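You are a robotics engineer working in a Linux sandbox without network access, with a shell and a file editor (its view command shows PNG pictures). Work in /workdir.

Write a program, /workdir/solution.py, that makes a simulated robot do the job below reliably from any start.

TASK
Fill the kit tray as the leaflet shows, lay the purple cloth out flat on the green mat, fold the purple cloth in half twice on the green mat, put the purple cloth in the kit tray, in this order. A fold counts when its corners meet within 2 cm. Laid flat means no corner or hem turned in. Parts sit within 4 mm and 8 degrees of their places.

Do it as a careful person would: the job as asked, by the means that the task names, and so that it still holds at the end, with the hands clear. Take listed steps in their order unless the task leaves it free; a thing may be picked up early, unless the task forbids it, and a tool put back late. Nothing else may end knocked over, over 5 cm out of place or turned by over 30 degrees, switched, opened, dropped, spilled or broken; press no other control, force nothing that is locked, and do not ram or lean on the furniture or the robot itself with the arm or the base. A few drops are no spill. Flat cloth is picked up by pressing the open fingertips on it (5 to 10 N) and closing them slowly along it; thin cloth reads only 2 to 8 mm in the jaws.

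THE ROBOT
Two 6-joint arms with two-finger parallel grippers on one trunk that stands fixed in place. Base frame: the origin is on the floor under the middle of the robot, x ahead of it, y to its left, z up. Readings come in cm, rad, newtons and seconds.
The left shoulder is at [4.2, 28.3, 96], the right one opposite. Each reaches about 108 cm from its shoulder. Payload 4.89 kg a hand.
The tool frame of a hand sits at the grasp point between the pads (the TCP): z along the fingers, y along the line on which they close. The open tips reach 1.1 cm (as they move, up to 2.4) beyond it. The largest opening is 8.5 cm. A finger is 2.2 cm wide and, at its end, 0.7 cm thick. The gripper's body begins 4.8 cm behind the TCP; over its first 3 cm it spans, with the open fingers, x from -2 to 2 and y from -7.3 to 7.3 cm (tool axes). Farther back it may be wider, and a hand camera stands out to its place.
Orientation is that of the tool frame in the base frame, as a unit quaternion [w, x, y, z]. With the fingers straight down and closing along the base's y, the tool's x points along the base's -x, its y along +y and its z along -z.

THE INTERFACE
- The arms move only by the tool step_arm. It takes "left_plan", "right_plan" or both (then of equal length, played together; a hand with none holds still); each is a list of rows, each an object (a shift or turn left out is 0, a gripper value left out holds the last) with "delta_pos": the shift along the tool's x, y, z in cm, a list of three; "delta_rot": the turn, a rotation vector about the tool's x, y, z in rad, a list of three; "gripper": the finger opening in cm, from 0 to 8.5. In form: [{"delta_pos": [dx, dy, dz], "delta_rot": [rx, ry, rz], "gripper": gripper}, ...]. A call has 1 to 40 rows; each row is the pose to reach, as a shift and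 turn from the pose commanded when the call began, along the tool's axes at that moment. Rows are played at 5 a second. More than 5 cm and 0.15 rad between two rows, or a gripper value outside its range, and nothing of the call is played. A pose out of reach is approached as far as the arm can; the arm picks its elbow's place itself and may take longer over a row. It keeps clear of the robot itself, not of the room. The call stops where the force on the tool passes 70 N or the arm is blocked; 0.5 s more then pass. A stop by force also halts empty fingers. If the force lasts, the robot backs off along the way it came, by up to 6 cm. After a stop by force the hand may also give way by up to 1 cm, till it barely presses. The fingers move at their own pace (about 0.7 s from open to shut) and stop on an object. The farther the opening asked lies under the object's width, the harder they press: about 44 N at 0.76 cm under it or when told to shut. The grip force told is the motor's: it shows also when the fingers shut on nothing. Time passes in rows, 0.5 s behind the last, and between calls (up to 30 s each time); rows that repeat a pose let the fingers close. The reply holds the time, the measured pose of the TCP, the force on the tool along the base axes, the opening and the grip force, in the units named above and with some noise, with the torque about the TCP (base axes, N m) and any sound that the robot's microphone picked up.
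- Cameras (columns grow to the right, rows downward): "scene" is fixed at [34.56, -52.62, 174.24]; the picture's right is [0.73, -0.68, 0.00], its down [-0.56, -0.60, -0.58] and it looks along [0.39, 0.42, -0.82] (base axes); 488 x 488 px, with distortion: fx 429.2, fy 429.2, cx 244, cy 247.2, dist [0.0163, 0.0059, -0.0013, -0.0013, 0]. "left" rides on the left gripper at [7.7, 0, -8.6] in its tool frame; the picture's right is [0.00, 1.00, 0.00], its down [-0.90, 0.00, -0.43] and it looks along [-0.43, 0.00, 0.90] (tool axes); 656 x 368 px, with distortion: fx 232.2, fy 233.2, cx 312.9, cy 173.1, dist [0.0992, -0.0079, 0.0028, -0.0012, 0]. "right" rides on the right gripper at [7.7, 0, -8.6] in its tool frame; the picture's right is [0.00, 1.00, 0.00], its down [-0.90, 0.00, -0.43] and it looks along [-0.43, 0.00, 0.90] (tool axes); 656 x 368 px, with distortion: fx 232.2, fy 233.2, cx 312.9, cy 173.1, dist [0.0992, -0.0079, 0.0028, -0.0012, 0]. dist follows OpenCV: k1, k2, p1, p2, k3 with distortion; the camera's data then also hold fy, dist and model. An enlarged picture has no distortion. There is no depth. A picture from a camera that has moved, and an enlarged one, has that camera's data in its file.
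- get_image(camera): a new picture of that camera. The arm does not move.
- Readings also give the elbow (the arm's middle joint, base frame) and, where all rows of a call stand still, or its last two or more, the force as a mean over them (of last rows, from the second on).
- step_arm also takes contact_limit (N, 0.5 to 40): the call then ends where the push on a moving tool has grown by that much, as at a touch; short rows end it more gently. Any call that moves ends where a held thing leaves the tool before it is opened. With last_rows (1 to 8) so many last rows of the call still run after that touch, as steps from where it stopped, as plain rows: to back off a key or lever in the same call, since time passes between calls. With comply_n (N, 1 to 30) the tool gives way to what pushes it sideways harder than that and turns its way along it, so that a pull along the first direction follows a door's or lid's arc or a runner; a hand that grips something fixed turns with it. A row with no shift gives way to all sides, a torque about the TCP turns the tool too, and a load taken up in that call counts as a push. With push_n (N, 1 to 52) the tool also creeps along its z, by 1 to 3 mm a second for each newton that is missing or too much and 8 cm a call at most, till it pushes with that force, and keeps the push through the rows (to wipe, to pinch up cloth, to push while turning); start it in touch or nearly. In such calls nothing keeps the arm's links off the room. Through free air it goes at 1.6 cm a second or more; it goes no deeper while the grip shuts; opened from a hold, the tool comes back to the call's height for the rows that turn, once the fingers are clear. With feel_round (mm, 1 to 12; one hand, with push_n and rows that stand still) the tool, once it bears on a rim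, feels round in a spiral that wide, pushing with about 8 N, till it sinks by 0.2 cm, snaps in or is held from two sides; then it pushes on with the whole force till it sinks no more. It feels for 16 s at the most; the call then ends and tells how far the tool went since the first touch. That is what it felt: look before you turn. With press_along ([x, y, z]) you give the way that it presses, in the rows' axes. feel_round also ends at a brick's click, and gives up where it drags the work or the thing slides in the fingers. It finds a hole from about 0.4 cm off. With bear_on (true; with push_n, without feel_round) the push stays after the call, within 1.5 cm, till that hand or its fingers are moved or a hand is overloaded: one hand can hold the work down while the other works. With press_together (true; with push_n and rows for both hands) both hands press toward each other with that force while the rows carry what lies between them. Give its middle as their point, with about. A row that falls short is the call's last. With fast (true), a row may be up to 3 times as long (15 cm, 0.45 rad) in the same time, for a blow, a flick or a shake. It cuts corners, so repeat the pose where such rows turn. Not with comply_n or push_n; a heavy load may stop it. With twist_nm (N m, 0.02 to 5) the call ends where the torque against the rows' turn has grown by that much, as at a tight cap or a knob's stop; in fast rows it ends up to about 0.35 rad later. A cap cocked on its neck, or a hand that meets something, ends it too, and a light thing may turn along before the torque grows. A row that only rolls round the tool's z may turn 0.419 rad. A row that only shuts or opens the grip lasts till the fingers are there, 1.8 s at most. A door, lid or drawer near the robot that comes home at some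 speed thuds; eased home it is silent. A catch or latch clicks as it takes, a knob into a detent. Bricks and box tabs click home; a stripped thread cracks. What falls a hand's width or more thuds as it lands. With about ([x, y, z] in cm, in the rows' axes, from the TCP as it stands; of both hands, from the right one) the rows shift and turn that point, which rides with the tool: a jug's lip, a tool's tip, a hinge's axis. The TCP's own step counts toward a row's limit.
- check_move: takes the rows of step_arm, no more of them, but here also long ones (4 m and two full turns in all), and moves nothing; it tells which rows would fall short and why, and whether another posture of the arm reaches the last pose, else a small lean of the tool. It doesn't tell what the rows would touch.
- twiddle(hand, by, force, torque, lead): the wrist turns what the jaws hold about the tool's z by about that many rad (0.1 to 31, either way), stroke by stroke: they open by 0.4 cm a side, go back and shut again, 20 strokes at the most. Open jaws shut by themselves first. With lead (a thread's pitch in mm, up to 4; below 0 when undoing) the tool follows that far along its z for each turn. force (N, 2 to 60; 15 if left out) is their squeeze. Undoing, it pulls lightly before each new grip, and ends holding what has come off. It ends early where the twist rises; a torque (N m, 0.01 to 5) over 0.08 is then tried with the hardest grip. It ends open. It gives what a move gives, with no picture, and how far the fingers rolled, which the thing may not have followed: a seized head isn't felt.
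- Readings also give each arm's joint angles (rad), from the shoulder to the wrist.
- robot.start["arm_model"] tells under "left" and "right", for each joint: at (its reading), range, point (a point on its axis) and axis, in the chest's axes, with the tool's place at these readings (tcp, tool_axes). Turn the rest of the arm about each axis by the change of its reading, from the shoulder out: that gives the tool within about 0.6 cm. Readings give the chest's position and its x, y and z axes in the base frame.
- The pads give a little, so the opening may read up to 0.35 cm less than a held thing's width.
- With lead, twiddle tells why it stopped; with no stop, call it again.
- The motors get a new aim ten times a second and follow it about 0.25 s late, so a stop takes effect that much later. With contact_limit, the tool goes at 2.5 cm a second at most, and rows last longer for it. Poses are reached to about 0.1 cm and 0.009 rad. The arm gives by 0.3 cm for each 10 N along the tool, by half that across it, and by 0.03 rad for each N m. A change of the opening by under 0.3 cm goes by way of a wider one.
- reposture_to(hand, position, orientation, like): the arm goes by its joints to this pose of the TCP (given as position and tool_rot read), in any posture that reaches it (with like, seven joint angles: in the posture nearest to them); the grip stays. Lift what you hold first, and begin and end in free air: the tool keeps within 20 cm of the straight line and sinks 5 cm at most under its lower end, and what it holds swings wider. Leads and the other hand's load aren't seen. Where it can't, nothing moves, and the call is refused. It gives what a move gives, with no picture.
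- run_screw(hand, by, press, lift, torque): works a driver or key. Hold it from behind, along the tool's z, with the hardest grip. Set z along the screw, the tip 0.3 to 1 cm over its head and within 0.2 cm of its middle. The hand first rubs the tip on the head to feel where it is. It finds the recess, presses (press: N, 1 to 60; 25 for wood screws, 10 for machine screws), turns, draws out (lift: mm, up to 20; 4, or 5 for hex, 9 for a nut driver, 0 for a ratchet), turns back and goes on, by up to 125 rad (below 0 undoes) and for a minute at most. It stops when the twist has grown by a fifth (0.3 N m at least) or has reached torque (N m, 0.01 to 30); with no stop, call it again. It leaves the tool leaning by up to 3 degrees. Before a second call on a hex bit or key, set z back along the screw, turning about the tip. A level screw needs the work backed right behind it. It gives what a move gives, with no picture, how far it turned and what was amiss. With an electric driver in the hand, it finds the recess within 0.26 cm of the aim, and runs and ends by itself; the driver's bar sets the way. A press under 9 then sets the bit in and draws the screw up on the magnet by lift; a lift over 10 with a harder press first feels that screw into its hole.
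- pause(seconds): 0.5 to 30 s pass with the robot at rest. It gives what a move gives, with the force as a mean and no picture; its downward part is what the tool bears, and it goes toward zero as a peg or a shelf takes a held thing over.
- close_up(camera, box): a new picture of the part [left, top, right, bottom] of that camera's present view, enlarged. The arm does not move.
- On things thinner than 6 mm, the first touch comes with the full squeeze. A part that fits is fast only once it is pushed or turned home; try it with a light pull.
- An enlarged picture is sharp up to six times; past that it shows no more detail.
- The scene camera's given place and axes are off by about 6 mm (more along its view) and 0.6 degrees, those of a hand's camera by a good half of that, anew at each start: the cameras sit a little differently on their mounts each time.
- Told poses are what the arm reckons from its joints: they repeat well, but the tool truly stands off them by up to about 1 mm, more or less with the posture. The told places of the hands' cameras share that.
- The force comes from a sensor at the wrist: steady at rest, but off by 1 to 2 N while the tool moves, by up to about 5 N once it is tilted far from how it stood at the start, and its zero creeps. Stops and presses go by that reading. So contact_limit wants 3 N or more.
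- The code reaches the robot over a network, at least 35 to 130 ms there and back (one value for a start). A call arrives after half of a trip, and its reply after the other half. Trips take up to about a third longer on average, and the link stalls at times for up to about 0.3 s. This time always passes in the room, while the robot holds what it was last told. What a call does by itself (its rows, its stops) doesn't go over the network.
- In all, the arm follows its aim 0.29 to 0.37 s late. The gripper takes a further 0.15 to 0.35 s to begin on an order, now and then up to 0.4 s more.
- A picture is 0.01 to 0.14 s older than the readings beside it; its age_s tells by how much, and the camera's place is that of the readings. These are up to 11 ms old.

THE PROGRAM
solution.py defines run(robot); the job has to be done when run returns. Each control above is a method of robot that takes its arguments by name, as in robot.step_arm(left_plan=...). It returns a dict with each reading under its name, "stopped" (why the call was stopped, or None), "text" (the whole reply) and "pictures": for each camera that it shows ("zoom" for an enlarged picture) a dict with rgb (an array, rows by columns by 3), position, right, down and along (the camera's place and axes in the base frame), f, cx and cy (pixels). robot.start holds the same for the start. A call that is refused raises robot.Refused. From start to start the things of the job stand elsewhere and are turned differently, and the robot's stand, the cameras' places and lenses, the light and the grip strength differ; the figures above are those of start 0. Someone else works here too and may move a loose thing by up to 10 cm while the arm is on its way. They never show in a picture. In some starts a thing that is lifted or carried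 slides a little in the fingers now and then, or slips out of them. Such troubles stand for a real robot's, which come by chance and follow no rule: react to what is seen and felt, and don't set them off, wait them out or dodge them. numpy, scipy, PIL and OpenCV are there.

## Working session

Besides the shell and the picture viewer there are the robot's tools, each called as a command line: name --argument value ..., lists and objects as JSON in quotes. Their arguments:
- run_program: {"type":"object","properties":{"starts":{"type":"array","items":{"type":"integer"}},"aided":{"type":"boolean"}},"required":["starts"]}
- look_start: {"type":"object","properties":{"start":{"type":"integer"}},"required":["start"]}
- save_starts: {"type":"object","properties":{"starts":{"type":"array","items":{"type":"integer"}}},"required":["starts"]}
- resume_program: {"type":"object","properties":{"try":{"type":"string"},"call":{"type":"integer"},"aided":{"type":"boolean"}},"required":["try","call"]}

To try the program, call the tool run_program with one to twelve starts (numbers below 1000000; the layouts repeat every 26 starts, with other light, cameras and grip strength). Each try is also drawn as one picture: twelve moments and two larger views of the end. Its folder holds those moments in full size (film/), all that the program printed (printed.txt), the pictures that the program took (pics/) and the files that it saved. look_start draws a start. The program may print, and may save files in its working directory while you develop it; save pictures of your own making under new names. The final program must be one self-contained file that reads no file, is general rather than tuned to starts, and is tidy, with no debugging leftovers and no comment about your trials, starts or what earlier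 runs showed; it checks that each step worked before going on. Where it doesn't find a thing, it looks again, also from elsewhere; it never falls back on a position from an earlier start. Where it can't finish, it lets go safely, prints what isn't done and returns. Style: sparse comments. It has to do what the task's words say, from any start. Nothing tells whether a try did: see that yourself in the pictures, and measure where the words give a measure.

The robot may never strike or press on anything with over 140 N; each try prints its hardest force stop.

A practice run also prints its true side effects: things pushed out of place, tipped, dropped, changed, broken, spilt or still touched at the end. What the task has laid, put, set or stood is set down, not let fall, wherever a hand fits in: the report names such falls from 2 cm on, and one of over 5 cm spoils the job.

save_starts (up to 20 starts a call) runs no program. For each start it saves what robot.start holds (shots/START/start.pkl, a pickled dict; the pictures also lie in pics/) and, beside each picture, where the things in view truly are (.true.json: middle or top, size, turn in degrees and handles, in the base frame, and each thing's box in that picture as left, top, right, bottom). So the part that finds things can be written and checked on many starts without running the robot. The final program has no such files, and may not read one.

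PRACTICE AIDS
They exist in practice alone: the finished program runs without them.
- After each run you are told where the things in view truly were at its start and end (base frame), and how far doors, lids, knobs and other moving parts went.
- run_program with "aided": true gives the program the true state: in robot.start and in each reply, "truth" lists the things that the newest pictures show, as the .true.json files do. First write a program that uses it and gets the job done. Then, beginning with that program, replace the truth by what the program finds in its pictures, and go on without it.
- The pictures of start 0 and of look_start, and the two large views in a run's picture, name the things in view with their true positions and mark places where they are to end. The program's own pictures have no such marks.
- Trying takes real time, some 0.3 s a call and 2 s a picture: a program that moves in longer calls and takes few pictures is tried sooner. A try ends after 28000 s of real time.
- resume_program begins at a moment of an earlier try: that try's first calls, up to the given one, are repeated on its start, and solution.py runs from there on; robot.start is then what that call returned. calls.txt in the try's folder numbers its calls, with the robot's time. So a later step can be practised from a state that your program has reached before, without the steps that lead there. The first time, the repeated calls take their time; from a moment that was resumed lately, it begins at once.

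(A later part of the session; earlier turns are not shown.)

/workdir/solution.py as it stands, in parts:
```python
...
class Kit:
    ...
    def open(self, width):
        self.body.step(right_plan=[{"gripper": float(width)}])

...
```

```bash
cd /workdir && for d in runs/063_start*; do echo $d; grep -E "variant|held|lowered|rise|felt|confirm|locate block|barred|gripped|SLIP" $d/log.txt | sed -E 's/ at \[[^]]*\]//; s/\| r p.*F/F/' | cut -c1-170; done
```

```text
runs/063_start78
variant 2
[   77|   76] wall gripped  F[-0.2, 0.0, 0.5] o0.27 g19.2
[   89|   86] locate block yaw 1.8 tilt 0.0 support 0.87 | err [-0.07, 0.08, -0.05] true tilt 0 yaw err -0.2 
[   99|   97] gripped  F[0.5, 0.0, 0.0] o5.4 g23.6
[  111|  105] held block yaw -92.5 tilt 0.6 support 0.82 | err [0.07, 0.12, 0.04] true tilt 0 yaw err 0.5 moved [ 0.08  0.09 -0.09] [-0.5 -0.2  0.2] 
[  115|  109] lowered 2.63 | STOP row 6 (right hand): touch F[0.0, 0.1, 0.3] o5.4 g23.8
[  143|  128] felt [-0.07  0.09  0.78]  F[-0.2, 2.1, 8.3] o5.4 g23.8
[  145|  128] held block yaw -92.4 tilt 3.6 support 0.77 | err [0.05, 0.07, -0.0] true tilt 3 yaw err -0.4 moved [-0.24 -0.01 -0.07] [ 0.2 -4.5  0.1] 
   rise 0.063
[  148|  130] held block yaw -91.9 tilt 3.4 support 0.78 | err [0.01, 0.09, 0.04] true tilt 3 yaw err 0.1 moved [-0.   -0.02  0.  ] [-0.2  0.  -0. ] 
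[  152|  133] lowered 2.93 | STOP row 5 (right hand): touch F[0.6, -0.2, -0.3] o5.4 g23.6
[  165|  142] felt [-0.14  0.35  0.91] | STOP row 3 (right hand): it sank and bears again, or is held from two sides F[-0.1, -0.3, 2.1] o5.4 g23.4
[  167|  142] held block yaw -91.4 tilt 3.4 support 0.82 | err [0.05, 0.08, 0.04] true tilt 4 yaw err -0.4 moved [0.27 0.02 0.03] [ 0.   4.9 -0.1] | STOP row 3 (right han
   rise -0.059
[  169|  144] held block yaw -91.4 tilt 3.4 support 0.83 | err [0.01, 0.12, 0.01] true tilt 4 yaw err -0.4 moved [-0.04  0.   -0.02] [-0.  -0.1  0. ] 
[  173|  148] lowered 3.15 | STOP row 5 (right hand): touch F[0.3, -0.3, 0.1] o5.4 g23.6
[  178|  152] felt [0.23 0.06 1.65] | STOP row 3 (right hand): it sank and bears again, or is held from two sides F[0.2, 0.5, 2.0] o5.4 g23.6
[  179|  152] held block yaw -91.4 tilt 8.8 support 0.78 | err [0.06, 0.11, 0.0] true tilt 9 yaw err -0.4 moved [-0.2   0.04 -0.01] [-0.2 -4.8 -0.1] | STOP row 3 (right h
   rise 0.152
[  182|  153] held block yaw -91.4 tilt 8.7 support 0.77 | err [0.1, 0.04, -0.02] true tilt 9 yaw err -0.4 moved [-0.02 -0.03 -0.04] [0. 0. 0.] 
[  186|  157] lowered 2.95 | STOP row 5 (right hand): touch F[-0.1, 0.1, 0.1] o5.4 g23.8
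[  211|  175] felt [-0.28 -0.01  0.94]  F[2.5, 2.0, 6.4] o5.4 g23.9
[  212|  175] held block yaw -93.0 tilt 1.3 support 0.74 | err [0.12, 0.11, -0.0] true tilt 1 yaw err 0.0 moved [-0.03  0.01 -0.  ] [ 0.3 -1.3  0. ] 
   rise 0.022
[  221|  186] confirm block yaw -92.8 tilt 0.0 support 1.00 | err [-0.06, 0.2, 0.09] true tilt 0 yaw err 0.2 [-0.23 -0.06  0.23] 
runs/063_start79
variant 4
[   76|   73] locate block yaw -14.7 tilt 0.0 support 0.93 | err [0.08, 0.04, -0.01] true tilt 0 yaw err 0.3 
[   86|   84] gripped  F[-0.2, -0.1, 0.1] o5.4 g42.7
[   98|   93] held block yaw 103.3 tilt 1.1 support 0.75 | err [0.04, -0.0, -0.01] true tilt 1 yaw err 0.3 moved [ 0.04 -0.09 -0.06] [ 0.3 -0.3 -0. ] 
[  104|   97] lowered 0.86  F[0.1, 1.3, 1.6] o5.4 g42.4
[  105|   97] held block yaw 102.8 tilt 0.7 support 0.75 | err [0.08, 0.01, -0.02] true tilt 0 yaw err -0.2 moved [ 0.01 -0.01  0.  ] [ 0.2  0.1 -0. ] 
   rise -0.002
[  114|  106] confirm block yaw 102.9 tilt 0.8 support 1.00 | err [0.09, 0.09, 0.06] true tilt 1 yaw err -0.1 [0.01 0.02 0.13] 
runs/063_start80
variant 7
[   68|   69] locate block yaw -179.8 tilt 0.0 support 0.88 | err [0.01, 0.02, -0.01] true tilt 0 yaw err 0.2 
[   79|   80] gripped  F[-0.5, 0.2, 0.4] o5.4 g31.3
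[   81|   83] SLIPPED | STOP row 5 (right hand): the held thing left the tool F[-0.2, 0.0, -0.1] o0.0 g25.9
[   90|   91] locate block yaw 180.0 tilt 0.0 support 0.90 | err [0.0, 0.05, -0.01] true tilt 0 yaw err -0.0 
[  100|  103] gripped  F[-0.4, -0.3, 0.6] o5.4 g31.4
[  109|  110] held block yaw 113.3 tilt 0.8 support 0.82 | err [-0.02, -0.03, 0.06] true tilt 1 yaw err 0.3 moved [-0.02 -0.07  0.58] [ 0.1 -1.4  0.3] 
[  113|  115] lowered 0.29  F[-0.4, 0.2, 0.2] o5.4 g32.3
[  114|  115] held block yaw 114.2 tilt 0.5 support 0.81 | err [-0.06, 0.03, 0.1] true tilt 1 yaw err 0.2 moved [ 0.01  0.02 -0.01] [-0.2 -0.1 -0. ] 
   rise -0.001
[  123|  124] confirm block yaw 114.1 tilt 0.6 support 1.00 | err [-0.04, 0.1, 0.09] true tilt 1 yaw err 0.1 [ 0.1  -0.07  0.19] 
runs/063_start81
variant 1
[   81|   78] locate block yaw -13.3 tilt 0.0 support 0.90 | err [0.12, -0.24, 0.09] true tilt 0 yaw err -0.3 
[   91|   89] gripped  F[0.2, 0.1, 0.2] o5.4 g29.6
[   96|   93] held block yaw -47.4 tilt 0.4 support 0.80 | err [0.11, -0.21, 0.13] true tilt 0 yaw err -0.4 moved [-0.04 -0.07 -0.04] [ 0.2 -0.3  0. ] 
[  112|  106] locate block yaw -47.9 tilt 0.0 support 1.00 | err [0.03, -0.15, 0.09] true tilt 0 yaw err 0.1 
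[  124|  121] gripped  F[0.6, -0.4, -0.2] o5.4 g29.8
[  135|  130] held block yaw -176.9 tilt 1.0 support 0.83 | err [0.12, -0.14, 0.12] true tilt 1 yaw err 0.1 moved [-0.12 -0.05  0.32] [-0.  -0.7 -0. ] 
[  139|  134] lowered 3.08 | STOP row 5 (right hand): touch F[0.5, -0.5, 0.3] o5.4 g29.6
[  149|  141] felt [0.46 0.28 1.  ] | STOP row 3 (right hand): it sank and bears again, or is held from two sides F[-0.2, -0.1, 1.0] o5.4 g30.4
[  150|  141] held block yaw -176.7 tilt 0.8 support 0.83 | err [0.11, -0.14, 0.18] true tilt 1 yaw err 0.3 moved [0.06 0.02 0.86] [-0.3 -4.9  0.1] | STOP row 3 (right ha
   rise -0.004
[  158|  149] confirm block yaw -176.7 tilt 0.6 support 1.00 | err [0.08, -0.12, 0.19] true tilt 1 yaw err 0.3 [0.2  0.25 0.17] 
runs/063_start82
variant 0
[   73|   69] locate block yaw 173.1 tilt 0.0 support 0.91 | err [-0.07, -0.04, -0.12] true tilt 0 yaw err 0.1 
[   84|   80] gripped  F[-0.4, 0.0, 0.7] o5.41 g27.1
[   93|   86] held block yaw 176.9 tilt 0.6 support 0.80 | err [-0.11, 0.07, 0.0] true tilt 1 yaw err -0.1 moved [ 0.02  0.02 -0.08] [-0.  -0.1  0. ] 
[   97|   90] lowered 2.88 | STOP row 5 (right hand): touch F[0.3, -0.2, -0.2] o5.41 g27.8
[  111|   99] felt [-0.14 -0.17  0.96] | STOP row 3 (right hand): it sank and bears again, or is held from two sides F[-0.1, 0.2, 2.7] o5.41 g27.2
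[  112|   99] held block yaw 177.2 tilt 4.6 support 0.91 | err [-0.07, 0.05, -0.05] true tilt 5 yaw err 0.2 moved [ 0.24 -0.   -0.08] [0.1 6.1 0. ] | STOP row 3 (right ha
   rise 0.079
[  115|  100] held block yaw 177.2 tilt 4.6 support 0.90 | err [-0.08, 0.07, -0.05] true tilt 5 yaw err 0.2 moved [-0.01  0.01 -0.01] [-0.2 -0.   0. ] 
[  119|  104] lowered 2.95 | STOP row 5 (right hand): touch F[-0.6, 0.0, 0.5] o5.41 g27.6
[  148|  124] felt [0.02 0.18 1.06]  F[4.5, -1.2, 8.7] o5.41 g27.7
[  149|  124] held block yaw 177.3 tilt 4.1 support 0.79 | err [-0.03, -0.03, -0.07] true tilt 4 yaw err 0.3 moved [-0.28 -0.01  0.07] [-0.  -6.  -0.2] 
   rise -0.071
[  152|  126] held block yaw 177.2 tilt 4.0 support 0.79 | err [-0.13, 0.05, -0.04] true tilt 4 yaw err 0.2 moved [ 0.02  0.01 -0.02] [-0.1 -0.2 -0. ] 
[  157|  130] lowered 2.2 | STOP row 7 (right hand): touch F[0.5, -0.5, -0.1] o5.41 g27.3
[  158|  130] held block yaw 176.8 tilt 5.6 support 0.87 | err [-0.07, 0.03, -0.09] true tilt 6 yaw err -0.2 moved [ 0.25  0.02 -0.09] [0.  5.3 0.3] | STOP row 7 (right h
   rise 0.096
[  161|  132] held block yaw 176.8 tilt 5.6 support 0.87 | err [-0.16, 0.05, 0.01] true tilt 6 yaw err -0.2 moved [ 0.03 -0.01  0.02] [-0.1 -0.  -0. ] 
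[  166|  137] lowered 1.13 | STOP row 8 (right hand): touch F[-0.1, -0.4, 1.7] o5.41 g28.1
[  167|  137] held block yaw 176.8 tilt 0.7 support 0.85 | err [-0.11, 0.02, -0.04] true tilt 1 yaw err -0.2 moved [-0.04 -0.01 -0.01] [ 0.1 -0.2 -0. ] | STOP row 8 (righ
   rise -0.005
[  175|  144] confirm block yaw 176.9 tilt 0.6 support 1.00 | err [-0.14, -0.0, -0.01] true tilt 1 yaw err -0.1 [0.14 0.07 0.17] 
runs/063_start83
variant 5
[   72|   71] locate block yaw 2.6 tilt 0.0 support 0.87 | err [-0.02, 0.11, -0.05] true tilt 0 yaw err -0.4 
[   83|   82] gripped  F[-0.3, -0.3, 0.6] o5.4 g21.8
[   94|   91] held block yaw 110.3 tilt 1.2 support 0.74 | err [-0.01, 0.03, 0.01] true tilt 1 yaw err 0.3 moved [-0.11  0.02 -0.07] [-0.4 -0.4  0.1] 
[  100|   96] lowered 1.56 | STOP row 8 (right hand): touch F[0.6, 0.1, 0.5] o5.4 g22.3
   rise -0.001
[  111|  105] confirm block yaw 108.1 tilt 0.7 support 0.32 | err [0.24, 0.09, -0.88] true tilt 9 yaw err -2.9 [ 0.39 -0.26  0.73] 
[  117|  109] locate block yaw 110.6 tilt 9.1 support 0.82 | err [-0.06, 0.21, -0.14] true tilt 9 yaw err -0.4 
[  128|  121] gripped  F[1.7, 0.1, -0.1] o5.4 g21.7
[  135|  127] held block yaw 110.1 tilt 1.0 support 0.75 | err [-0.05, 0.01, -0.0] true tilt 1 yaw err 0.1 moved [ 0.02  0.04 -0.17] [-0.5 -0.4 -0.1] 
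[  139|  131] lowered 1.04  F[0.9, 0.0, -0.8] o5.4 g21.8
[  140|  131] held block yaw 110.0 tilt 0.6 support 0.75 | err [-0.08, 0.06, -0.05] true tilt 0 yaw err 0.0 moved [ 0.01  0.01 -0.02] [-0.1  0.2  0.1] 
   rise -0.002
[  150|  140] confirm block yaw 110.0 tilt 0.7 support 1.00 | err [-0.1, 0.19, 0.03] true tilt 1 yaw err 0.0 [0.07 0.   0.14] 
runs/063_start84
variant 6
[   73|   73] locate block yaw 2.4 tilt 0.0 support 0.91 | err [-0.15, -0.0, -0.04] true tilt 0 yaw err -0.6 
[   84|   84] gripped  F[-0.2, -1.1, 0.6] o5.4 g37.5
[   91|   89] held block yaw -66.9 tilt 0.5 support 0.68 | err [-0.05, 0.06, 0.09] true tilt 0 yaw err 0.1 moved [-0.04 -0.07 -0.06] [ 0.4 -0.2  0.6] 
[  104|  103] locate block yaw -66.0 tilt 0.0 support 0.99 | err [-0.12, 0.07, -0.04] true tilt 0 yaw err -0.0 
[  116|  117] gripped  F[-0.1, 0.2, 3.2] o5.4 g37.7
[  128|  127] held block yaw 176.3 tilt 0.3 support 0.76 | err [-0.13, 0.13, -0.03] true tilt 0 yaw err 0.3 moved [ 0.2   0.08 -0.07] [ 0.3 -0.3 -0.2] 
[  132|  130] lowered 3.15 | STOP row 4 (right hand): touch F[-0.3, -0.1, 0.0] o5.4 g37.2
[  138|  135] felt [-0.27  0.09  1.49] | STOP row 3 (right hand): it sank and bears again, or is held from two sides F[-1.5, 0.1, 1.6] o5.4 g37.5
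   rise -0.083
[  141|  136] held block yaw 176.7 tilt 8.0 support 0.74 | err [-0.11, 0.14, -0.0] true tilt 8 yaw err -0.3 moved [-0.12  0.03 -0.02] [-0.5 -3.1 -0.1] 
[  145|  140] lowered 3.12 | STOP row 5 (right hand): touch F[0.4, 0.1, 1.5] o5.4 g37.3
[  150|  144] felt [0.44 0.04 1.68] | STOP row 3 (right hand): it sank and bears again, or is held from two sides F[-0.2, 0.6, 1.3] o5.4 g38.1
[  152|  144] held block yaw 176.6 tilt 8.2 support 0.76 | err [-0.16, 0.11, 0.05] true tilt 9 yaw err -0.4 moved [ 0.09 -0.03  0.02] [0.3 2.5 0.1] | STOP row 3 (right ha
   rise 0.143
[  155|  146] held block yaw 176.6 tilt 8.3 support 0.76 | err [-0.13, 0.13, 0.06] true tilt 9 yaw err -0.4 moved [0.08 0.01 0.01] [-0.1  0.2 -0. ] 
[  160|  151] lowered 0.91  F[-0.4, 0.1, -0.2] o5.4 g37.4
[  161|  151] held block yaw 176.3 tilt 0.5 support 0.76 | err [-0.16, 0.09, 0.04] true tilt 1 yaw err 0.3 moved [-0.04 -0.01 -0.03] [ 0.2  0.  -0.1] 
   rise 0.002
[  168|  159] confirm block yaw 176.4 tilt 0.5 support 1.00 | err [-0.2, 0.05, 0.09] true tilt 1 yaw err 0.4 [-0.37  0.    0.19] 
runs/063_start87
variant 3
[   72|   69] locate block yaw -23.3 tilt 0.0 support 0.92 | err [-0.13, 0.1, -0.09] true tilt 0 yaw err -0.3 
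[   83|   82] gripped  F[-0.7, 0.4, 0.2] o5.41 g22.6
[   90|   86] held block yaw -57.5 tilt 0.3 support 0.64 | err [-0.09, 0.12, -0.06] true tilt 0 yaw err -0.5 moved [-0.04  0.09 -0.03] [-0.2 -0.3  0.2] 
[  104|   99] locate block yaw -57.6 tilt 0.0 support 1.00 | err [-0.14, 0.07, -0.09] true tilt 0 yaw err 0.4 
[  116|  111] gripped  F[-0.1, -0.4, 0.1] o5.41 g21.9
[  129|  122] held block yaw 146.2 tilt 0.6 support 0.70 | err [-0.02, -0.01, -0.03] true tilt 1 yaw err 0.2 moved [-0.15  0.01 -0.05] [-0.3 -0.3  0. ] 
[  133|  126] lowered 1.83 | STOP row 8 (right hand): touch F[0.0, -0.2, -0.5] o5.41 g22.4
[  135|  126] held block yaw 146.1 tilt 7.0 support 0.85 | err [0.06, 0.01, -0.03] true tilt 7 yaw err 0.1 moved [ 0.29 -0.06  0.03] [0.5 6.8 0.1] | STOP row 8 (right han
   rise -0.125
[  137|  128] held block yaw 146.2 tilt 6.6 support 0.80 | err [-0.0, 0.0, -0.01] true tilt 7 yaw err 0.2 moved [-0.01  0.06  0.  ] [-0.5  0.   0.1] 
[  142|  132] lowered 2.3 | STOP row 7 (right hand): touch F[-0.3, 0.0, -0.6] o5.41 g23.1
[  142|  132] held block yaw 146.3 tilt 5.1 support 0.72 | err [-0.02, 0.06, 0.01] true tilt 5 yaw err 0.3 moved [-0.19 -0.   -0.1 ] [ 0.3 -4.7 -0.1] | STOP row 7 (right 
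   rise 0.084
[  145|  134] held block yaw 146.3 tilt 5.2 support 0.71 | err [-0.03, 0.05, 0.0] true tilt 5 yaw err 0.3 moved [ 0.01 -0.03  0.04] [-0.1 -0.   0.1] 
[  151|  138] lowered 0.99  F[0.1, -0.2, 0.2] o5.41 g22.4
[  152|  138] held block yaw 146.2 tilt 0.5 support 0.74 | err [0.01, -0.01, -0.02] true tilt 1 yaw err 0.2 moved [-0.02 -0.03 -0.  ] [ 0.3 -0.  -0. ] 
   rise -0.002
[  162|  149] confirm block yaw 146.4 tilt 0.5 support 1.00 | err [-0.13, 0.17, -0.06] true tilt 0 yaw err 0.4 [-0.12 -0.01  0.16] 
```

```bash
cd /workdir && cat tmp/release.py && python3 tmp/release.py && wc -l solution.py && python3 -c "import ast;ast.parse(open('solution.py').read())" && grep -n "DBG\|truth\|open(" solution.py | head
```

```text
import re,ast,sys,py_compile
parts=[open(f'/workdir/src/{n}.py').read() for n in ('base','see','find','kit','cloth_see','cloth_act','fold','main')]
s=''.join(parts)
s=''.join(l for l in s.splitlines(True) if '#DBG' not in l)
s=re.sub(r"self\.look\('\w+'\)","self.look()",s)
s=s.replace('def look(self, name="look")','def look(self)').replace('def look_closely(self, hand, outline, name)','def look_closely(self, hand, outline)')
s=s.replace('self.look_closely("left", outline, name)','self.look_closely("left", outline)').replace("""self.look_closely("right", outline, 'in tray')""",'self.look_closely("right", outline)')
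s=s.replace('''        outline = cloth_outline(camera, self.level + 0.1) or outline
        return outline
''','''        return cloth_outline(camera, self.level + 0.1) or outline
''')
s=s.replace('        self.last = None\n','').replace('        self.last = reply\n','')
s=s.replace('''        self.last = self.robot.get_image(camera=hand)
        camera = Camera(self.last["pictures"][hand], self.gains[hand])''','''        camera = Camera(self.robot.get_image(camera=hand)["pictures"][hand], self.gains[hand])''')
s=s.replace('''        self.last = self.robot.close_up(camera=hand, box=[int(v) for v in box])
        return Camera(self.last["pictures"]["zoom"], self.gains[hand])''','''        reply = self.robot.close_up(camera=hand, box=[int(v) for v in box])
        return Camera(reply["pictures"]["zoom"], self.gains[hand])''')
s=s.replace('''        place = fit_block([camera], place, spans=spans) if name == "block" else fit_part(camera, place, name, up_to, spans)
        return place
''','''        return fit_block([camera], place, spans=spans) if name == "block" else fit_part(camera, place, name, up_to, spans)
''')
s=re.sub(r'\n{3,}(    def )',r'\n\n\1',s)
s=re.sub(r'\n{4,}','\n\n\n',s)
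s='"""Fills the kit tray, spreads the purple cloth on the green mat, folds it twice and puts it in the tray."""\n'+s
for word in ('truth','self.last','DBG',' log(','say(','open(\'','STOP_ON','LIMIT','time.time'):
    assert word not in s,word
open('/workdir/solution.py','w').write(s); py_compile.compile('/workdir/solution.py',doraise=True)
tree=ast.parse(s)
names=[n.name for n in ast.walk(tree) if isinstance(n,(ast.FunctionDef,ast.ClassDef))]+[t.id for n in tree.body if isinstance(n,ast.Assign) for x in n.targets for t in ast.walk(x) if isinstance(t,ast.Name)]
print('unused:',[n for n in names if len(re.findall(r'\b'+n+r'\b',s))<2], len(s.splitlines()),'lines')
unused: ['__call__'] 1964 lines
1964 solution.py
731:    def open(self, width):
924:        self.open(0)
926:            self.open(grip.width)
971:        self.open(SIZES[name][1] + 1.4)
1150:                self.open(0)
1155:                self.open(2.6)
```

```bash
cd /workdir && cat src/kit.py
```

```text
PART_GRIP, BLOCK_GRIP, WALL_GRIP = 5.6, 4.4, 4.0
HOVER = {"tray": 30.0}


def hand_shape(width):
    """Rows of x, y, z and radius, in the tool's frame, that cover the hand at an opening; the pads come first."""
    half, tip = width / 2, tip_reach(width)
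    finger = [(x, half + 0.35, tip - z, 0.45) for x in (-0.7, 0.7) for z in (0.4, 1.6, 2.8)]
    finger += [(0, half + 1.3, tip - 4.4, 1.4), (0, half / 2 + 3.4, -4.5, 1.6), (0, 4.3 + width / 10, -7, 2.2), (0, 1.5, -7, 2.2)]
    return np.array([(x, side * y, z, radius) for x, y, z, radius in finger for side in (1, -1)] + [(7.9, 0, -9.5, 2.2), (0, 0, -11, 4.0), (0, 0, -15, 5.5)])


def thing_shape(name):
    size = SIZES[name]
    if name in PARTS:
        return np.array([[0, 0, z, size[0] / 2] for z in np.linspace(1.5, size[2] - 1, 4)])
    corners = box_corners(size)[:4]
    return np.array([[*point[:2], 2.0, 0.0] for k in range(4) for point in np.linspace(corners[k - 1], corners[k], 16)])


def placed(shape, position, rot):
    return np.column_stack([position + shape[:, :3] @ rot.T, shape[:, 3]])


def moved_with(position, rot, start, end):
    """A pose after it has gone along with a thing from one place to another."""
    change = end.axes @ start.axes.T
    return end.foot + change @ (position - start.foot), change @ rot


def distances(name, place, points):
    size, local = SIZES[name], place.local(points)
    if name in PARTS:
        beside = np.linalg.norm(local[:, :2], axis=1) - size[0] / 2
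    else:
        beside = np.linalg.norm(np.maximum(np.abs(local[:, :2]) - size[:2] / 2, 0), axis=1)
    if name == "tray":
        beside = np.maximum(beside, 10.5 - np.abs(local[:, :2] - [0, COMPARTMENT]).max(1))
    return np.hypot(np.maximum(beside, 0), np.maximum(np.abs(local[:, 2] - size[2] / 2) - size[2] / 2, 0))


class Kit:
    """The right hand's work on the tray, the foam block and the parts."""

    def __init__(self, body, mat, edge):
        self.body, self.reach, self.mat, self.level, self.edge = body, body.reach["right"], mat, mat.foot[2], edge
        self.area = [edge, mat.foot[1] - 85], [edge + 55, mat.foot[1] + 25]
        self.places, self.packed, self.fallen, self.home, self.in_hand = {}, [], set(), None, None

    def pose(self):
        return self.body.p("right"), self.body.r("right")

    def go(self, position=None, rot=None, grip=None, **options):
        return self.body.go("right", position, rot, grip, **options)

    def open(self, width):
        self.body.step(right_plan=[{"gripper": float(width)}])

    def reaches(self, position, rot):
        return abs(pose_angles(rot)[0]) < 2.7 and all(self.reach.allows(position + z * UP, rot) for z in (0, 8))

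    def room(self, spheres, besides=()):
        """The least distance from spheres to the things whose places are known."""
        return min([(distances(name, place, spheres[:, :3]) - spheres[:, 3]).min() for name, place in self.places.items() if name not in besides] + [np.inf])

    def hand_room(self, position, rot, width, besides):
        spheres = placed(hand_shape(width), position, rot)
        return min(self.room(spheres, besides), (spheres[12:, 2] - spheres[12:, 3]).min() - self.level)

    def rise(self):
        position = self.pose()[0]
        if position[2] < self.level + 17:
            self.go(at(position, self.level + 18))

    def hover(self, point, height):
        yaw = self.reach.bearing(point)
        position = at(point[:2] - 3 * heading(yaw)[:2], self.level + height)
        while self.reach.leaning(position, yaw, most=0.5) is None:
            position = position - 2 * heading(yaw)
        self.rise()
        self.go(position, self.reach.leaning(position, yaw), 8.5, speed=24)

    def loose(self):
        return [name for name in ("block", *PARTS) if name not in self.packed]

    def note(self, name, place):
        """Note a thing's place; what is packed goes along with the tray."""
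        if name == "tray" and self.packed:
            place = resting(Place(place.foot, self.places[name].yaw + wrap(place.yaw - self.places[name].yaw, np.pi)), self.mat)
            for packed in self.packed:
                self.places[packed] = Place(*moved_with(self.places[packed].foot, self.places[packed].axes, self.places["tray"], place))
        self.places[name] = place

    def scan(self, names):
        """Take a picture; gives it, and the rough places that it shows for the things."""
        camera, seen = self.body.picture("right"), {}
        for name in names:
            places = spot(camera, name, self.level, *self.area, self.places.get("tray"), name in self.fallen)
            if places:
                seen[name] = places
                log('   scan', versus(self.body, name, places[0]))  #DBG
                if name not in self.places or (name != "tray" and np.linalg.norm(places[0].foot - self.places[name].foot) > 2):
                    self.places[name] = places[0]
        return camera, seen

    def search(self, names, first=0):
        """Look over the table from one lookout after another until the things have been seen."""
        seen = {}
        for x, y in np.roll([(8, -36), (25, -54), (9, -62), (23, -20)], -first, 0):
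            self.hover(np.array([self.edge + x, self.mat.foot[1] + y]), 44)
            seen.update(self.scan(names)[1])
            if len(seen) == len(names):
                break
        return seen

    def locate(self, name, others=()):
        """A thing's exact place, from a picture above it; if it is no longer there it is searched for."""
        rough = self.places.get(name)
        for attempt in range(6):
            rough = rough or self.search([name], attempt).get(name, [None])[0]
            if rough is not None:
                self.hover(rough(SIZES[name][2] / 2 * UP), HOVER.get(name, 20.0))
                camera, seen = self.scan(dict.fromkeys([name, *others]))
                if name in seen and all(np.linalg.norm(place.foot - rough.foot) > 6 for place in seen[name]):
                    rough = seen[name][0]
                    continue
                place = max((measure(camera, name, place, self.mat) for place in seen.get(name, [rough]) + self.cocked(name, rough)), key=lambda place: place.support)
                say(self.body, 'locate', versus(self.body, name, place), hands=[])  #DBG
                if place.support > 0.55:
                    self.note(name, place)
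                    return self.places[name]
            rough = None
            self.fallen.add(name)
        raise Stuck(f"the {TITLES[name]} was not found")

    def cocked(self, name, rough):
        """The places that the block may have in its slot, with one end up on the wall."""
        if name != "block" or np.linalg.norm(rough.foot - self.target(name).foot) > 4:
            return []
        slot = self.target(name)
        return [slot.changed(1.5 * UP, tilt * slot.axes[:, 1]) for tilt in (0.148, -0.148)]

    def target(self, name):
        """Where the leaflet has a thing, by the places of the tray and of the block in it."""
        if name == "block":
            return Place(self.places["tray"]([0, SLOT, FLOOR]), self.places["tray"].axes)
        return Place(self.places["block"]([PARTS[name].hole, 0, BLOCK_SIZE[2] - HOLE_DEPTH]), self.places["block"].axes)

    def grip_poses(self, name, place):
        """(cost, lean, position, orientation) of the ways to take a thing that the arm reaches."""
        bearing = self.reach.bearing(place.foot)
        if not place.upright:
            for half in (0, np.pi):
                for lean in np.arange(-0.9, 0.5, 0.15):
                    rot = down_pose(wrap(angle_of(place.axes[:, 2]) + half), lean)
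                    position = at(place([0, 0, 3.2]), place.foot[2] - PARTS[name].radius + 0.4) - tip_offset(rot)
                    if self.reaches(position, rot):
                        yield 0.5 * abs(lean), lean, position, rot
            return
        if name == "block":
            ways = [(place([offset, 0, BLOCK_GRIP]), wrap(place.yaw + half), 0.15 * abs(offset)) for offset in np.arange(-8, 8.1, 2) for half in (0, np.pi)]
        else:
            ways = [(place([0, 0, PART_GRIP]), bearing + off, 0.0) for off in np.arange(-2.1, 2.11, 0.15)]
        for position, yaw, cost in ways:
            for lean in np.arange(0, 0.8, 0.04):
                rot = place.axes @ turn(-place.yaw * UP) @ down_pose(yaw, lean, yaw + np.pi * (np.cos(yaw - bearing) < 0))
                if self.reaches(position, rot):
                    yield cost + 4 * lean + 0.25 * abs(wrap(yaw - bearing)), lean, position, rot
                    break

    def grips(self, name, place):
        """The ways to take a thing at a place for which the hand has room, the best first."""
        found = []
        for cost, lean, position, rot in self.grip_poses(name, place):
            view = self.room(np.column_stack([np.linspace(place.foot + 2 * UP, position + rot @ [7.7, 0, -16], 9)[1:5], np.zeros(4)]), [name])
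            for spare in (1.0, 0.6):
                width = SIZES[name][1] + 2 * spare
                room = self.hand_room(position, rot, width, [name])
                if room > 0.1:
                    found.append(SimpleNamespace(cost=cost + 2 * max(1.5 - room, 0) + 0.4 * max(1.5 - view, 0) - spare, position=position, rot=rot, width=width, lean=lean))
                    break
        return sorted(found, key=lambda grip: grip.cost)

    def direct_grip(self, name, place):
        """The best upright grip with which a thing can go straight to its place in the tray, or None."""
        for grip in self.grips(name, place) if place.upright else ():
            if grip.lean == 0 and (name in PARTS or self.reaches(*moved_with(grip.position, grip.rot, place, self.target(name)))):
                return grip
        return None

    def free_spots(self, name, place, margin):
        """Points of the bare table within easy reach, the nearest to a thing first."""
        points = [np.array([x, y, self.level]) for x in np.arange(self.edge + 6, self.edge + 38, 3.0) for y in self.mat.foot[1] - np.arange(22, 72, 3.0)]
        points = [point for point in points if self.reach.allows(point + 14 * UP, down_pose(), 2.0) and self.room(np.array([[*(point + UP), 0]]), [name]) > margin]
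        tray = self.places["tray"]
        return sorted((point for point in points if (np.abs(tray.local(point))[:2] > TRAY_SIZE[:2] / 2).any()), key=lambda point: np.linalg.norm(point - place.foot))

    def stages(self, name, place, point):
        """The places at a point of the table that bring a thing a step nearer to being packed, the best first."""
        if name == "block":
            return [Place(point, place.yaw + yaw) for yaw in (0, 0.6, -0.6, 1.2, -1.2)]
        if place.upright:
            return [Place(point, place.axes)]
        stood = turn(np.pi / 2 * unit(np.cross(place.axes[:, 2], UP))) @ place.axes
        return [Place(point, turn((self.reach.bearing(point) + off - angle_of(place.axes[:, 2])) * UP) @ stood) for off in (0, 0.6, -0.6)]

    def staging(self, name, place):
        """A grip for a thing that cannot go straight to the tray, and a free place from which it can."""
        grips = self.grips(name, place)
        for margin in (7.0, 4.5, 2.5) if grips else ():
            for point in self.free_spots(name, place, margin + 1.5)[:40]:
                for stage in self.stages(name, place, point):
                    shape = placed(thing_shape(name), stage.foot, stage.axes)
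                    if shape[:, 0].min() < self.edge + 3 or self.room(shape, [name]) < margin:
                        continue
                    for grip in grips:
                        end = moved_with(grip.position, grip.rot, place, stage)
                        if end[1][2, 2] < -0.55 and self.reaches(*end) and self.hand_room(*end, grip.width, [name]) > 1:
                            if self.direct_grip(name, stage):
                                return grip, stage
                            break
        if not place.upright:
            for point in self.free_spots(name, place, 11)[:60]:
                for side in (1.2, -1.2):
                    stage = place.changed(point + PARTS[name].radius * UP - place.foot, (self.reach.bearing(point) + side - angle_of(place.axes[:, 2])) * UP)
                    for grip in grips:
                        end = moved_with(grip.position, grip.rot, place, stage)
                        if self.reaches(*end) and self.hand_room(*end, grip.width, [name]) > 1 and any(later.lean < -0.8 and later.rot[:, 2] @ stage.axes[:, 2] < 0 for later in self.grips(name, stage)):
                            return grip, stage
        raise Stuck(f"no way was found to take the {TITLES[name]}")

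    def look_closely(self, name, place, spans, up_to=np.inf):
        camera = self.body.close_up("right", place(box_corners(SIZES[name] + 2)))
        place = fit_block([camera], place, spans=spans) if name == "block" else fit_part(camera, place, name, up_to, spans)
        say(self.body, 'close look', versus(self.body, name, place), hands=[])  #DBG
        return place

    def pick(self, name, grip):
        """Take a thing, looking again on the way down; False if it has moved or is not in the fingers."""
        planned = self.places[name]
        say(self.body, 'grip', np.round(np.degrees([pose_angles(grip.rot)[0], grip.lean])), round(grip.cost, 2), grip.width, hands=[])  #DBG
        self.go(at(grip.position, self.level + 19), grip.rot, grip.width, speed=24)
        self.go(at(grip.position, self.level + 14))
        place = self.look_closely(name, planned, (0.6, 0.3, 0.12))
        if place.support < 0.45:
            return False
        position, rot = moved_with(grip.position, grip.rot, planned, place)
        self.go(at(position, self.level + 13.5), rot)
        if self.go(position, speed=12, contact_limit=4):
            say(self.body, 'barred', hands=['right'])  #DBG
            return False
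        last = self.look_closely(name, place, (0.4, 0.15), 3.0 if place.upright else np.inf)
        if last.support < 0.35 or np.linalg.norm(last.foot - place.foot) > 0.6:
            return False
        self.open(0)
        say(self.body, 'gripped', hands=['right'])  #DBG
        if not self.holds(name):
            self.open(grip.width)
            return False
        self.places[name], (position, rot) = place, self.pose()
        centred = rot.T @ (place.foot - position) * [1, 0, 1]
        self.in_hand = centred, rot.T @ place.axes
        return True

    def holds(self, name):
        return abs(self.body.opening("right") - SIZES[name][1]) < 0.6

    def carried(self):
        position, rot = self.pose()
        return Place(position + rot @ self.in_hand[0], rot @ self.in_hand[1])

    def look_at_held(self, name, also=np.zeros((0, 3))):
        """Measure how the thing sits in the fingers; gives the picture."""
        expected = self.carried()
        camera = self.body.close_up("right", np.vstack([expected(box_corners(SIZES[name] + [1, 1, 0])), also]))
        if name == "block":
            place = fit_block([camera], expected, loose=(1, 1, 1, 0.1, 0.1, 0.05), spans=(0.8, 0.4, 0.2, 0.1))
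        else:
            place = fit_part(camera, expected, name, 3.0, (0.8, 0.25, 0.1))
        position, rot = self.pose()
        say(self.body, 'held', versus(self.body, name, place), 'moved', np.round(rot.T @ (place.foot - expected.foot), 2), np.round(np.degrees(rot.T @ turn_vector(place.axes @ expected.axes.T)), 1), hands=[])  #DBG
        if place.support > 0.45:
            self.in_hand = rot.T @ (place.foot - position), rot.T @ place.axes
        return camera

    def bring(self, name, place, height, **options):
        """Move the held thing to so high over a place."""
        position, rot = moved_with(*self.pose(), self.carried(), place)
        stopped = self.go(position + height * (place.axes[:, 2] if place.upright else UP), rot, **options)
        if not self.holds(name):
            say(self.body, 'SLIPPED', hands=['right'])  #DBG
            raise Slipped
        return stopped

    def bring_over(self, name, place):
        """Lift the held thing clear of what lies on its way, and carry it over a place."""
        start = self.carried()
        way = np.linspace(start.foot, place.foot, 30)[:, :2]
        near = [other for other in self.places if other != name and np.linalg.norm(way - self.places[other].foot[:2], axis=1).min() < 9 + (SIZES[name][0] + SIZES[other][0]) / 2]
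        top = max([self.level + 4.5] + [self.places[other].foot[2] + SIZES[other][2] for other in near]) + (2.0 if start.upright else 5.0)
        self.bring(name, start, max(top - start.foot[2], 0), speed=12)
        self.bring(name, place, top - place.foot[2], speed=16)

    def release(self, name):
        self.open(SIZES[name][1] + 1.4)
        self.go(at(self.pose()[0], self.level + 15), speed=12)

    def set_down(self, name, place):
        self.bring_over(name, place)
        if name == "block":
            self.look_at_held(name)
        if not self.bring(name, place, 2.5, speed=12, contact_limit=4):
            self.bring(name, place, -1.5, speed=2, contact_limit=3)
        say(self.body, 'set down', np.round(self.carried().foot, 2), hands=['right'])  #DBG
        self.places[name] = place
        self.release(name)

    def feel_in(self, name, place, force):
        """Feel round for the opening on whose rim the held thing stands; gives its height over its place."""
        self.body.step(right_plan=[{}] * 3, push_n=force, feel_round=4)
        say(self.body, 'felt', np.round(place.local(self.carried().foot), 2), hands=['right'])  #DBG
        if not self.holds(name):
            raise Slipped
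        return place.local(self.carried().foot)[2]

    def insert_block(self):
        """Lower the block into its slot; if an end stays up on the wall, lift it and try a little farther from that wall."""
        slot = self.target("block")
        slot = slot.changed(TEST_SHIFT * slot.axes[:, 0])  #DBG
        self.bring_over("block", slot)
        self.bring("block", slot, 5.0, speed=10, contact_limit=4)
        for shift in (0.3, 0.2, 0.2, 0.15):
            self.look_at_held("block")
            self.bring("block", slot, 4.2, speed=6)
            self.bring("block", slot, 4.0)
            self.bring("block", slot, max(TRAY_SIZE[2] - FLOOR + 2.1 - self.in_hand[0][2], -0.3), speed=2, contact_limit=4)
            height = slot.local(self.carried().foot)[2]
            say(self.body, 'lowered', round(height, 2), hands=['right'])  #DBG
            if height > 2.6:
                height = self.feel_in("block", slot, 8)
            self.look_at_held("block")
            rise = self.carried().axes[:, 0] @ slot.axes[:, 2]
            log('   rise', round(rise, 3))  #DBG
            if abs(rise) < 0.045:
                return height < 1.6
            self.go(self.pose()[0] + 4 * UP, speed=6)
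            slot = slot.changed(-np.sign(rise) * shift * slot.axes[:, 0])
        return False

    def hole_for(self, name):
        """The part's hole, turned so that the fingers close across the block."""
        hole = self.target(name)
        along = self.reach.bearing(hole.foot) + wrap(hole.yaw - self.reach.bearing(hole.foot), np.pi)
        return Place(hole.foot, hole.axes @ turn((self.carried().yaw + along - pose_angles(self.pose()[1])[0] - hole.yaw) * UP))

    def insert_part(self, name):
        hole = self.hole_for(name)
        self.bring_over(name, hole)
        self.bring(name, hole, HOLE_DEPTH + 2.8, speed=10, contact_limit=4)
        before = self.carried()
        camera = self.look_at_held(name, hole(box_corners(np.array([8, 8, HOLE_DEPTH]))[4:]))
        block = fit_block([camera], self.places["block"], self.loose(), (1, 1, 0, 0, 0, 0.01), (0.4, 0.2, 0.08))
        say(self.body, 'hole', versus(self.body, 'block', block), np.round(block.foot - self.places['block'].foot, 2), hands=[])  #DBG
        if block.support < 0.15 or np.linalg.norm(self.carried().foot - before.foot) > 0.35:
            return False
        self.places["block"] = block
        hole = self.hole_for(name)
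        self.bring(name, hole, HOLE_DEPTH + 1.3, speed=6, contact_limit=4)
        self.bring(name, hole, HOLE_DEPTH + 1.1, contact_limit=4)
        self.bring(name, hole, -0.8, speed=2, contact_limit=4)
        height = hole.local(self.carried().foot)[2]
        say(self.body, 'lowered', round(height, 2), hands=['right'])  #DBG
        return height < 0.6 or self.feel_in(name, hole, 10) < 1.3

    def confirm(self, name):
        """Whether the pictures show a thing in its place in the tray."""
        self.places[name] = target = self.target(name)
        if name in PARTS:
            camera = self.body.close_up("right", target(box_corners(SIZES[name] + 2)))
            say(self.body, 'confirm', shows_part(camera, target, name), versus(self.body, name, target), hands=[])  #DBG
            return shows_part(camera, target, name)
        cameras = []
        for side in (-7, 7):
            self.hover(target.foot + side * heading(self.reach.bearing(target.foot) + np.pi / 2), 22)
            cameras.append(self.body.close_up("right", target(box_corners(BLOCK_SIZE + 2))))
        self.places[name] = place = fit_block(cameras, target, loose=(1, 1, 0.5, 0, 0, 0.1), spans=(0.5, 0.25, 0.1), outer=False)
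        say(self.body, 'confirm', versus(self.body, name, place), np.round(target.local(place.foot), 2), hands=[])  #DBG
        return place.support > 0.5 and np.abs(target.local(place.foot)).max() < 0.6

    def missing(self):
        """The parts that are not seen in their holes, from either side."""
        names, block = list(PARTS), self.places["block"].foot
        for side in (7, -7):
            if names:
                self.hover(block + side * heading(self.reach.bearing(block) + np.pi / 2), 26)
                names = [name for name in names if not self.confirm(name)]
        return names

    def pack(self, name):
        for _ in range(10):
            place = self.locate(name, self.loose())
            grip, stage = self.direct_grip(name, place), None
            if grip is None:
                grip, stage = self.staging(name, place)
            try:
                if not self.pick(name, grip):
                    continue
                if stage is not None:
                    self.set_down(name, stage)
                    continue
                if self.insert_block() if name == "block" else self.insert_part(name):
                    self.release(name)
                    if self.confirm(name):
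                        return self.packed.append(name)
                else:
                    self.set_down(name, Place(*moved_with(self.carried().foot, self.carried().axes, Place(*self.pose()), Place(grip.position, grip.rot))))
                self.ready_tray()
            except Slipped:
                self.fallen.add(name)
                del self.places[name]
                self.rise()
                self.body.robot.pause(seconds=2)
        raise Stuck(f"the {TITLES[name]} is not in its place")

    def fill(self):
        self.search(["tray", *self.loose()])
        self.ready_tray()
        self.pack("block")
        while self.loose():
            if any(name not in self.places for name in self.loose()):
                self.search(self.loose())
            self.pack(min(self.loose(), key=lambda name: min([grip.cost for grip in self.grips(name, self.places[name])] + [50]) if name in self.places else 99))

    def ready_tray(self):
        """Find the tray, and pull it nearer if its holes would lie beyond the upright hand's reach."""
        tray = self.locate("tray", self.loose())
        shifts = sorted((np.array([x, y, 0]) for x in np.arange(-18, 0.1) for y in np.arange(-10, 6.1)), key=np.linalg.norm)
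        for margin in (1.5, 0.5):
            for shift in shifts:
                if all(self.reach.allows(tray([x, SLOT, 13.5]) + shift, down_pose(), max(margin, 0.5) if shift.any() else 0.3) for x in (-7.6, 7.82)):
                    outline = placed(thing_shape("tray"), tray.foot + shift, tray.axes)
                    if not shift.any():
                        return
                    if outline[:, 0].min() > self.edge - 6 and self.room(outline, ["tray", *self.packed]) > margin:
                        return self.move_tray(tray.changed(shift))
        raise Stuck("the tray is out of reach")

    def tray_stations(self, tray, goal, outward):
        """(place, lift) on the tray's way; to get on to the mat, the wall facing outward leads with a corner and is lifted."""
        stations = [(resting(goal, self.mat), 0.0)]
        if overlap(tray, self.mat) > 1 or overlap(goal, self.mat) < -1:
            return stations
        for swing in (0, 0.25, -0.25):
            entry = Place(goal.foot, tray.yaw + swing)
            corners = box_corners(TRAY_SIZE)[:4]
            ahead, own = entry(corners)[:, 1], corners @ heading(outward) > 0
            if ahead[own].max() > ahead[~own].max() + 4.2:
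                entry = entry.changed([0, -max(overlap(entry, self.mat) - 2.5, 0), 0])
                return [(tray, 1.2), (entry, 1.2), (resting(entry, self.mat), 0.0)] + stations
        return None

    def wall_grip(self, tray, goal):
        """The best grip on a wall of the tray's large compartment, and the hand's poses from there to the goal."""
        walls = [((x, 0.11 - TRAY_SIZE[1] / 2), -np.pi / 2) for x in (0, -4, 4, -8, 8)]
        walls += [((side * (TRAY_SIZE[0] / 2 - 0.11), y), np.pi * (side < 0)) for side in (1, -1) for y in (2, -2, -6, -10)]
        found, way = [], unit(goal.foot - tray.foot)
        for point, outward in walls:
            stations = self.tray_stations(tray, goal, outward)
            for yaw in wrap(tray.yaw + outward + np.array([1, -1]) * np.pi / 2) if stations else ():
                for lean in (0, 0.15, 0.3):
                    rot = down_pose(yaw, lean, yaw + np.pi * (np.cos(yaw - self.reach.bearing(tray.foot)) < 0))
                    position = tray([*point, WALL_GRIP - TIP]) - TIP * rot[:, 2]
                    poses = [(position, rot)] + [moved_with(position, rot, tray, place.changed(lift * UP)) for place, lift in stations]
                    room = min(self.hand_room(position, rot, 2.6, ["tray"]), self.hand_room(*poses[-1], 2.6, ["tray", *self.packed]))
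                    if room > 0.5 and all(self.reaches(*pose) for pose in poses):
                        lever = abs(np.cross(position - tray([0, 2, 0]), way)[2])
                        found.append((0.05 * lever - way @ heading(tray.yaw + outward) + 0.1 * abs(yaw) + 3 * lean + max(2 - room, 0), poses))
                        break
        if not found:
            raise Stuck("no wall of the tray can be taken")
        return min(found, key=lambda grip: grip[0])[1]

    def move_tray(self, goal):
        """Take the tray by a wall and slide it to a place on the table."""
        for _ in range(5):
            tray = self.places["tray"]
            if np.linalg.norm(goal.foot - tray.foot) < 1.2 and abs(wrap(goal.yaw - tray.yaw)) < 0.12:
                return
            (position, rot), *poses = self.wall_grip(tray, goal)
            say(self.body, 'wall', np.round(tray.local(position), 1), round(np.degrees(pose_angles(rot)[0])), len(poses), hands=[])  #DBG
            self.go(at(position, self.level + 20), rot, 2.6, speed=24)
            self.go(position + 11 * UP)
            if not self.go(position, contact_limit=4):
                self.open(0)
                say(self.body, 'wall gripped', hands=['right'])  #DBG
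                if self.body.opening("right") > 0.1:
                    self.home = self.home or tray
                    self.body.move({"right": [(*pose, None) for pose in poses]}, speed=2.5, contact_limit=15)
                    say(self.body, 'wall moved', hands=['right'])  #DBG
                    self.note("tray", resting(Place(*moved_with(tray.foot, tray.axes, Place(position, rot), Place(*self.pose()))), self.mat))
                self.open(2.6)
            self.locate("tray")
        raise Stuck("the tray could not be moved")

    def aside(self, tray):
        corners = tray(box_corners(TRAY_SIZE)) - tray.foot
        return Place([self.edge + 3 - corners[:, 0].min(), min(self.mat.foot[1] - 32, -22) - corners[:, 1].max(), self.level], tray.yaw)

    def clear_mat(self):
        """Slide the tray aside so that the cloth has room."""
        self.move_tray(self.aside(self.locate("tray")))

    def put_tray_back(self):
        self.locate("tray")
        self.move_tray(self.home or self.places["tray"])
```

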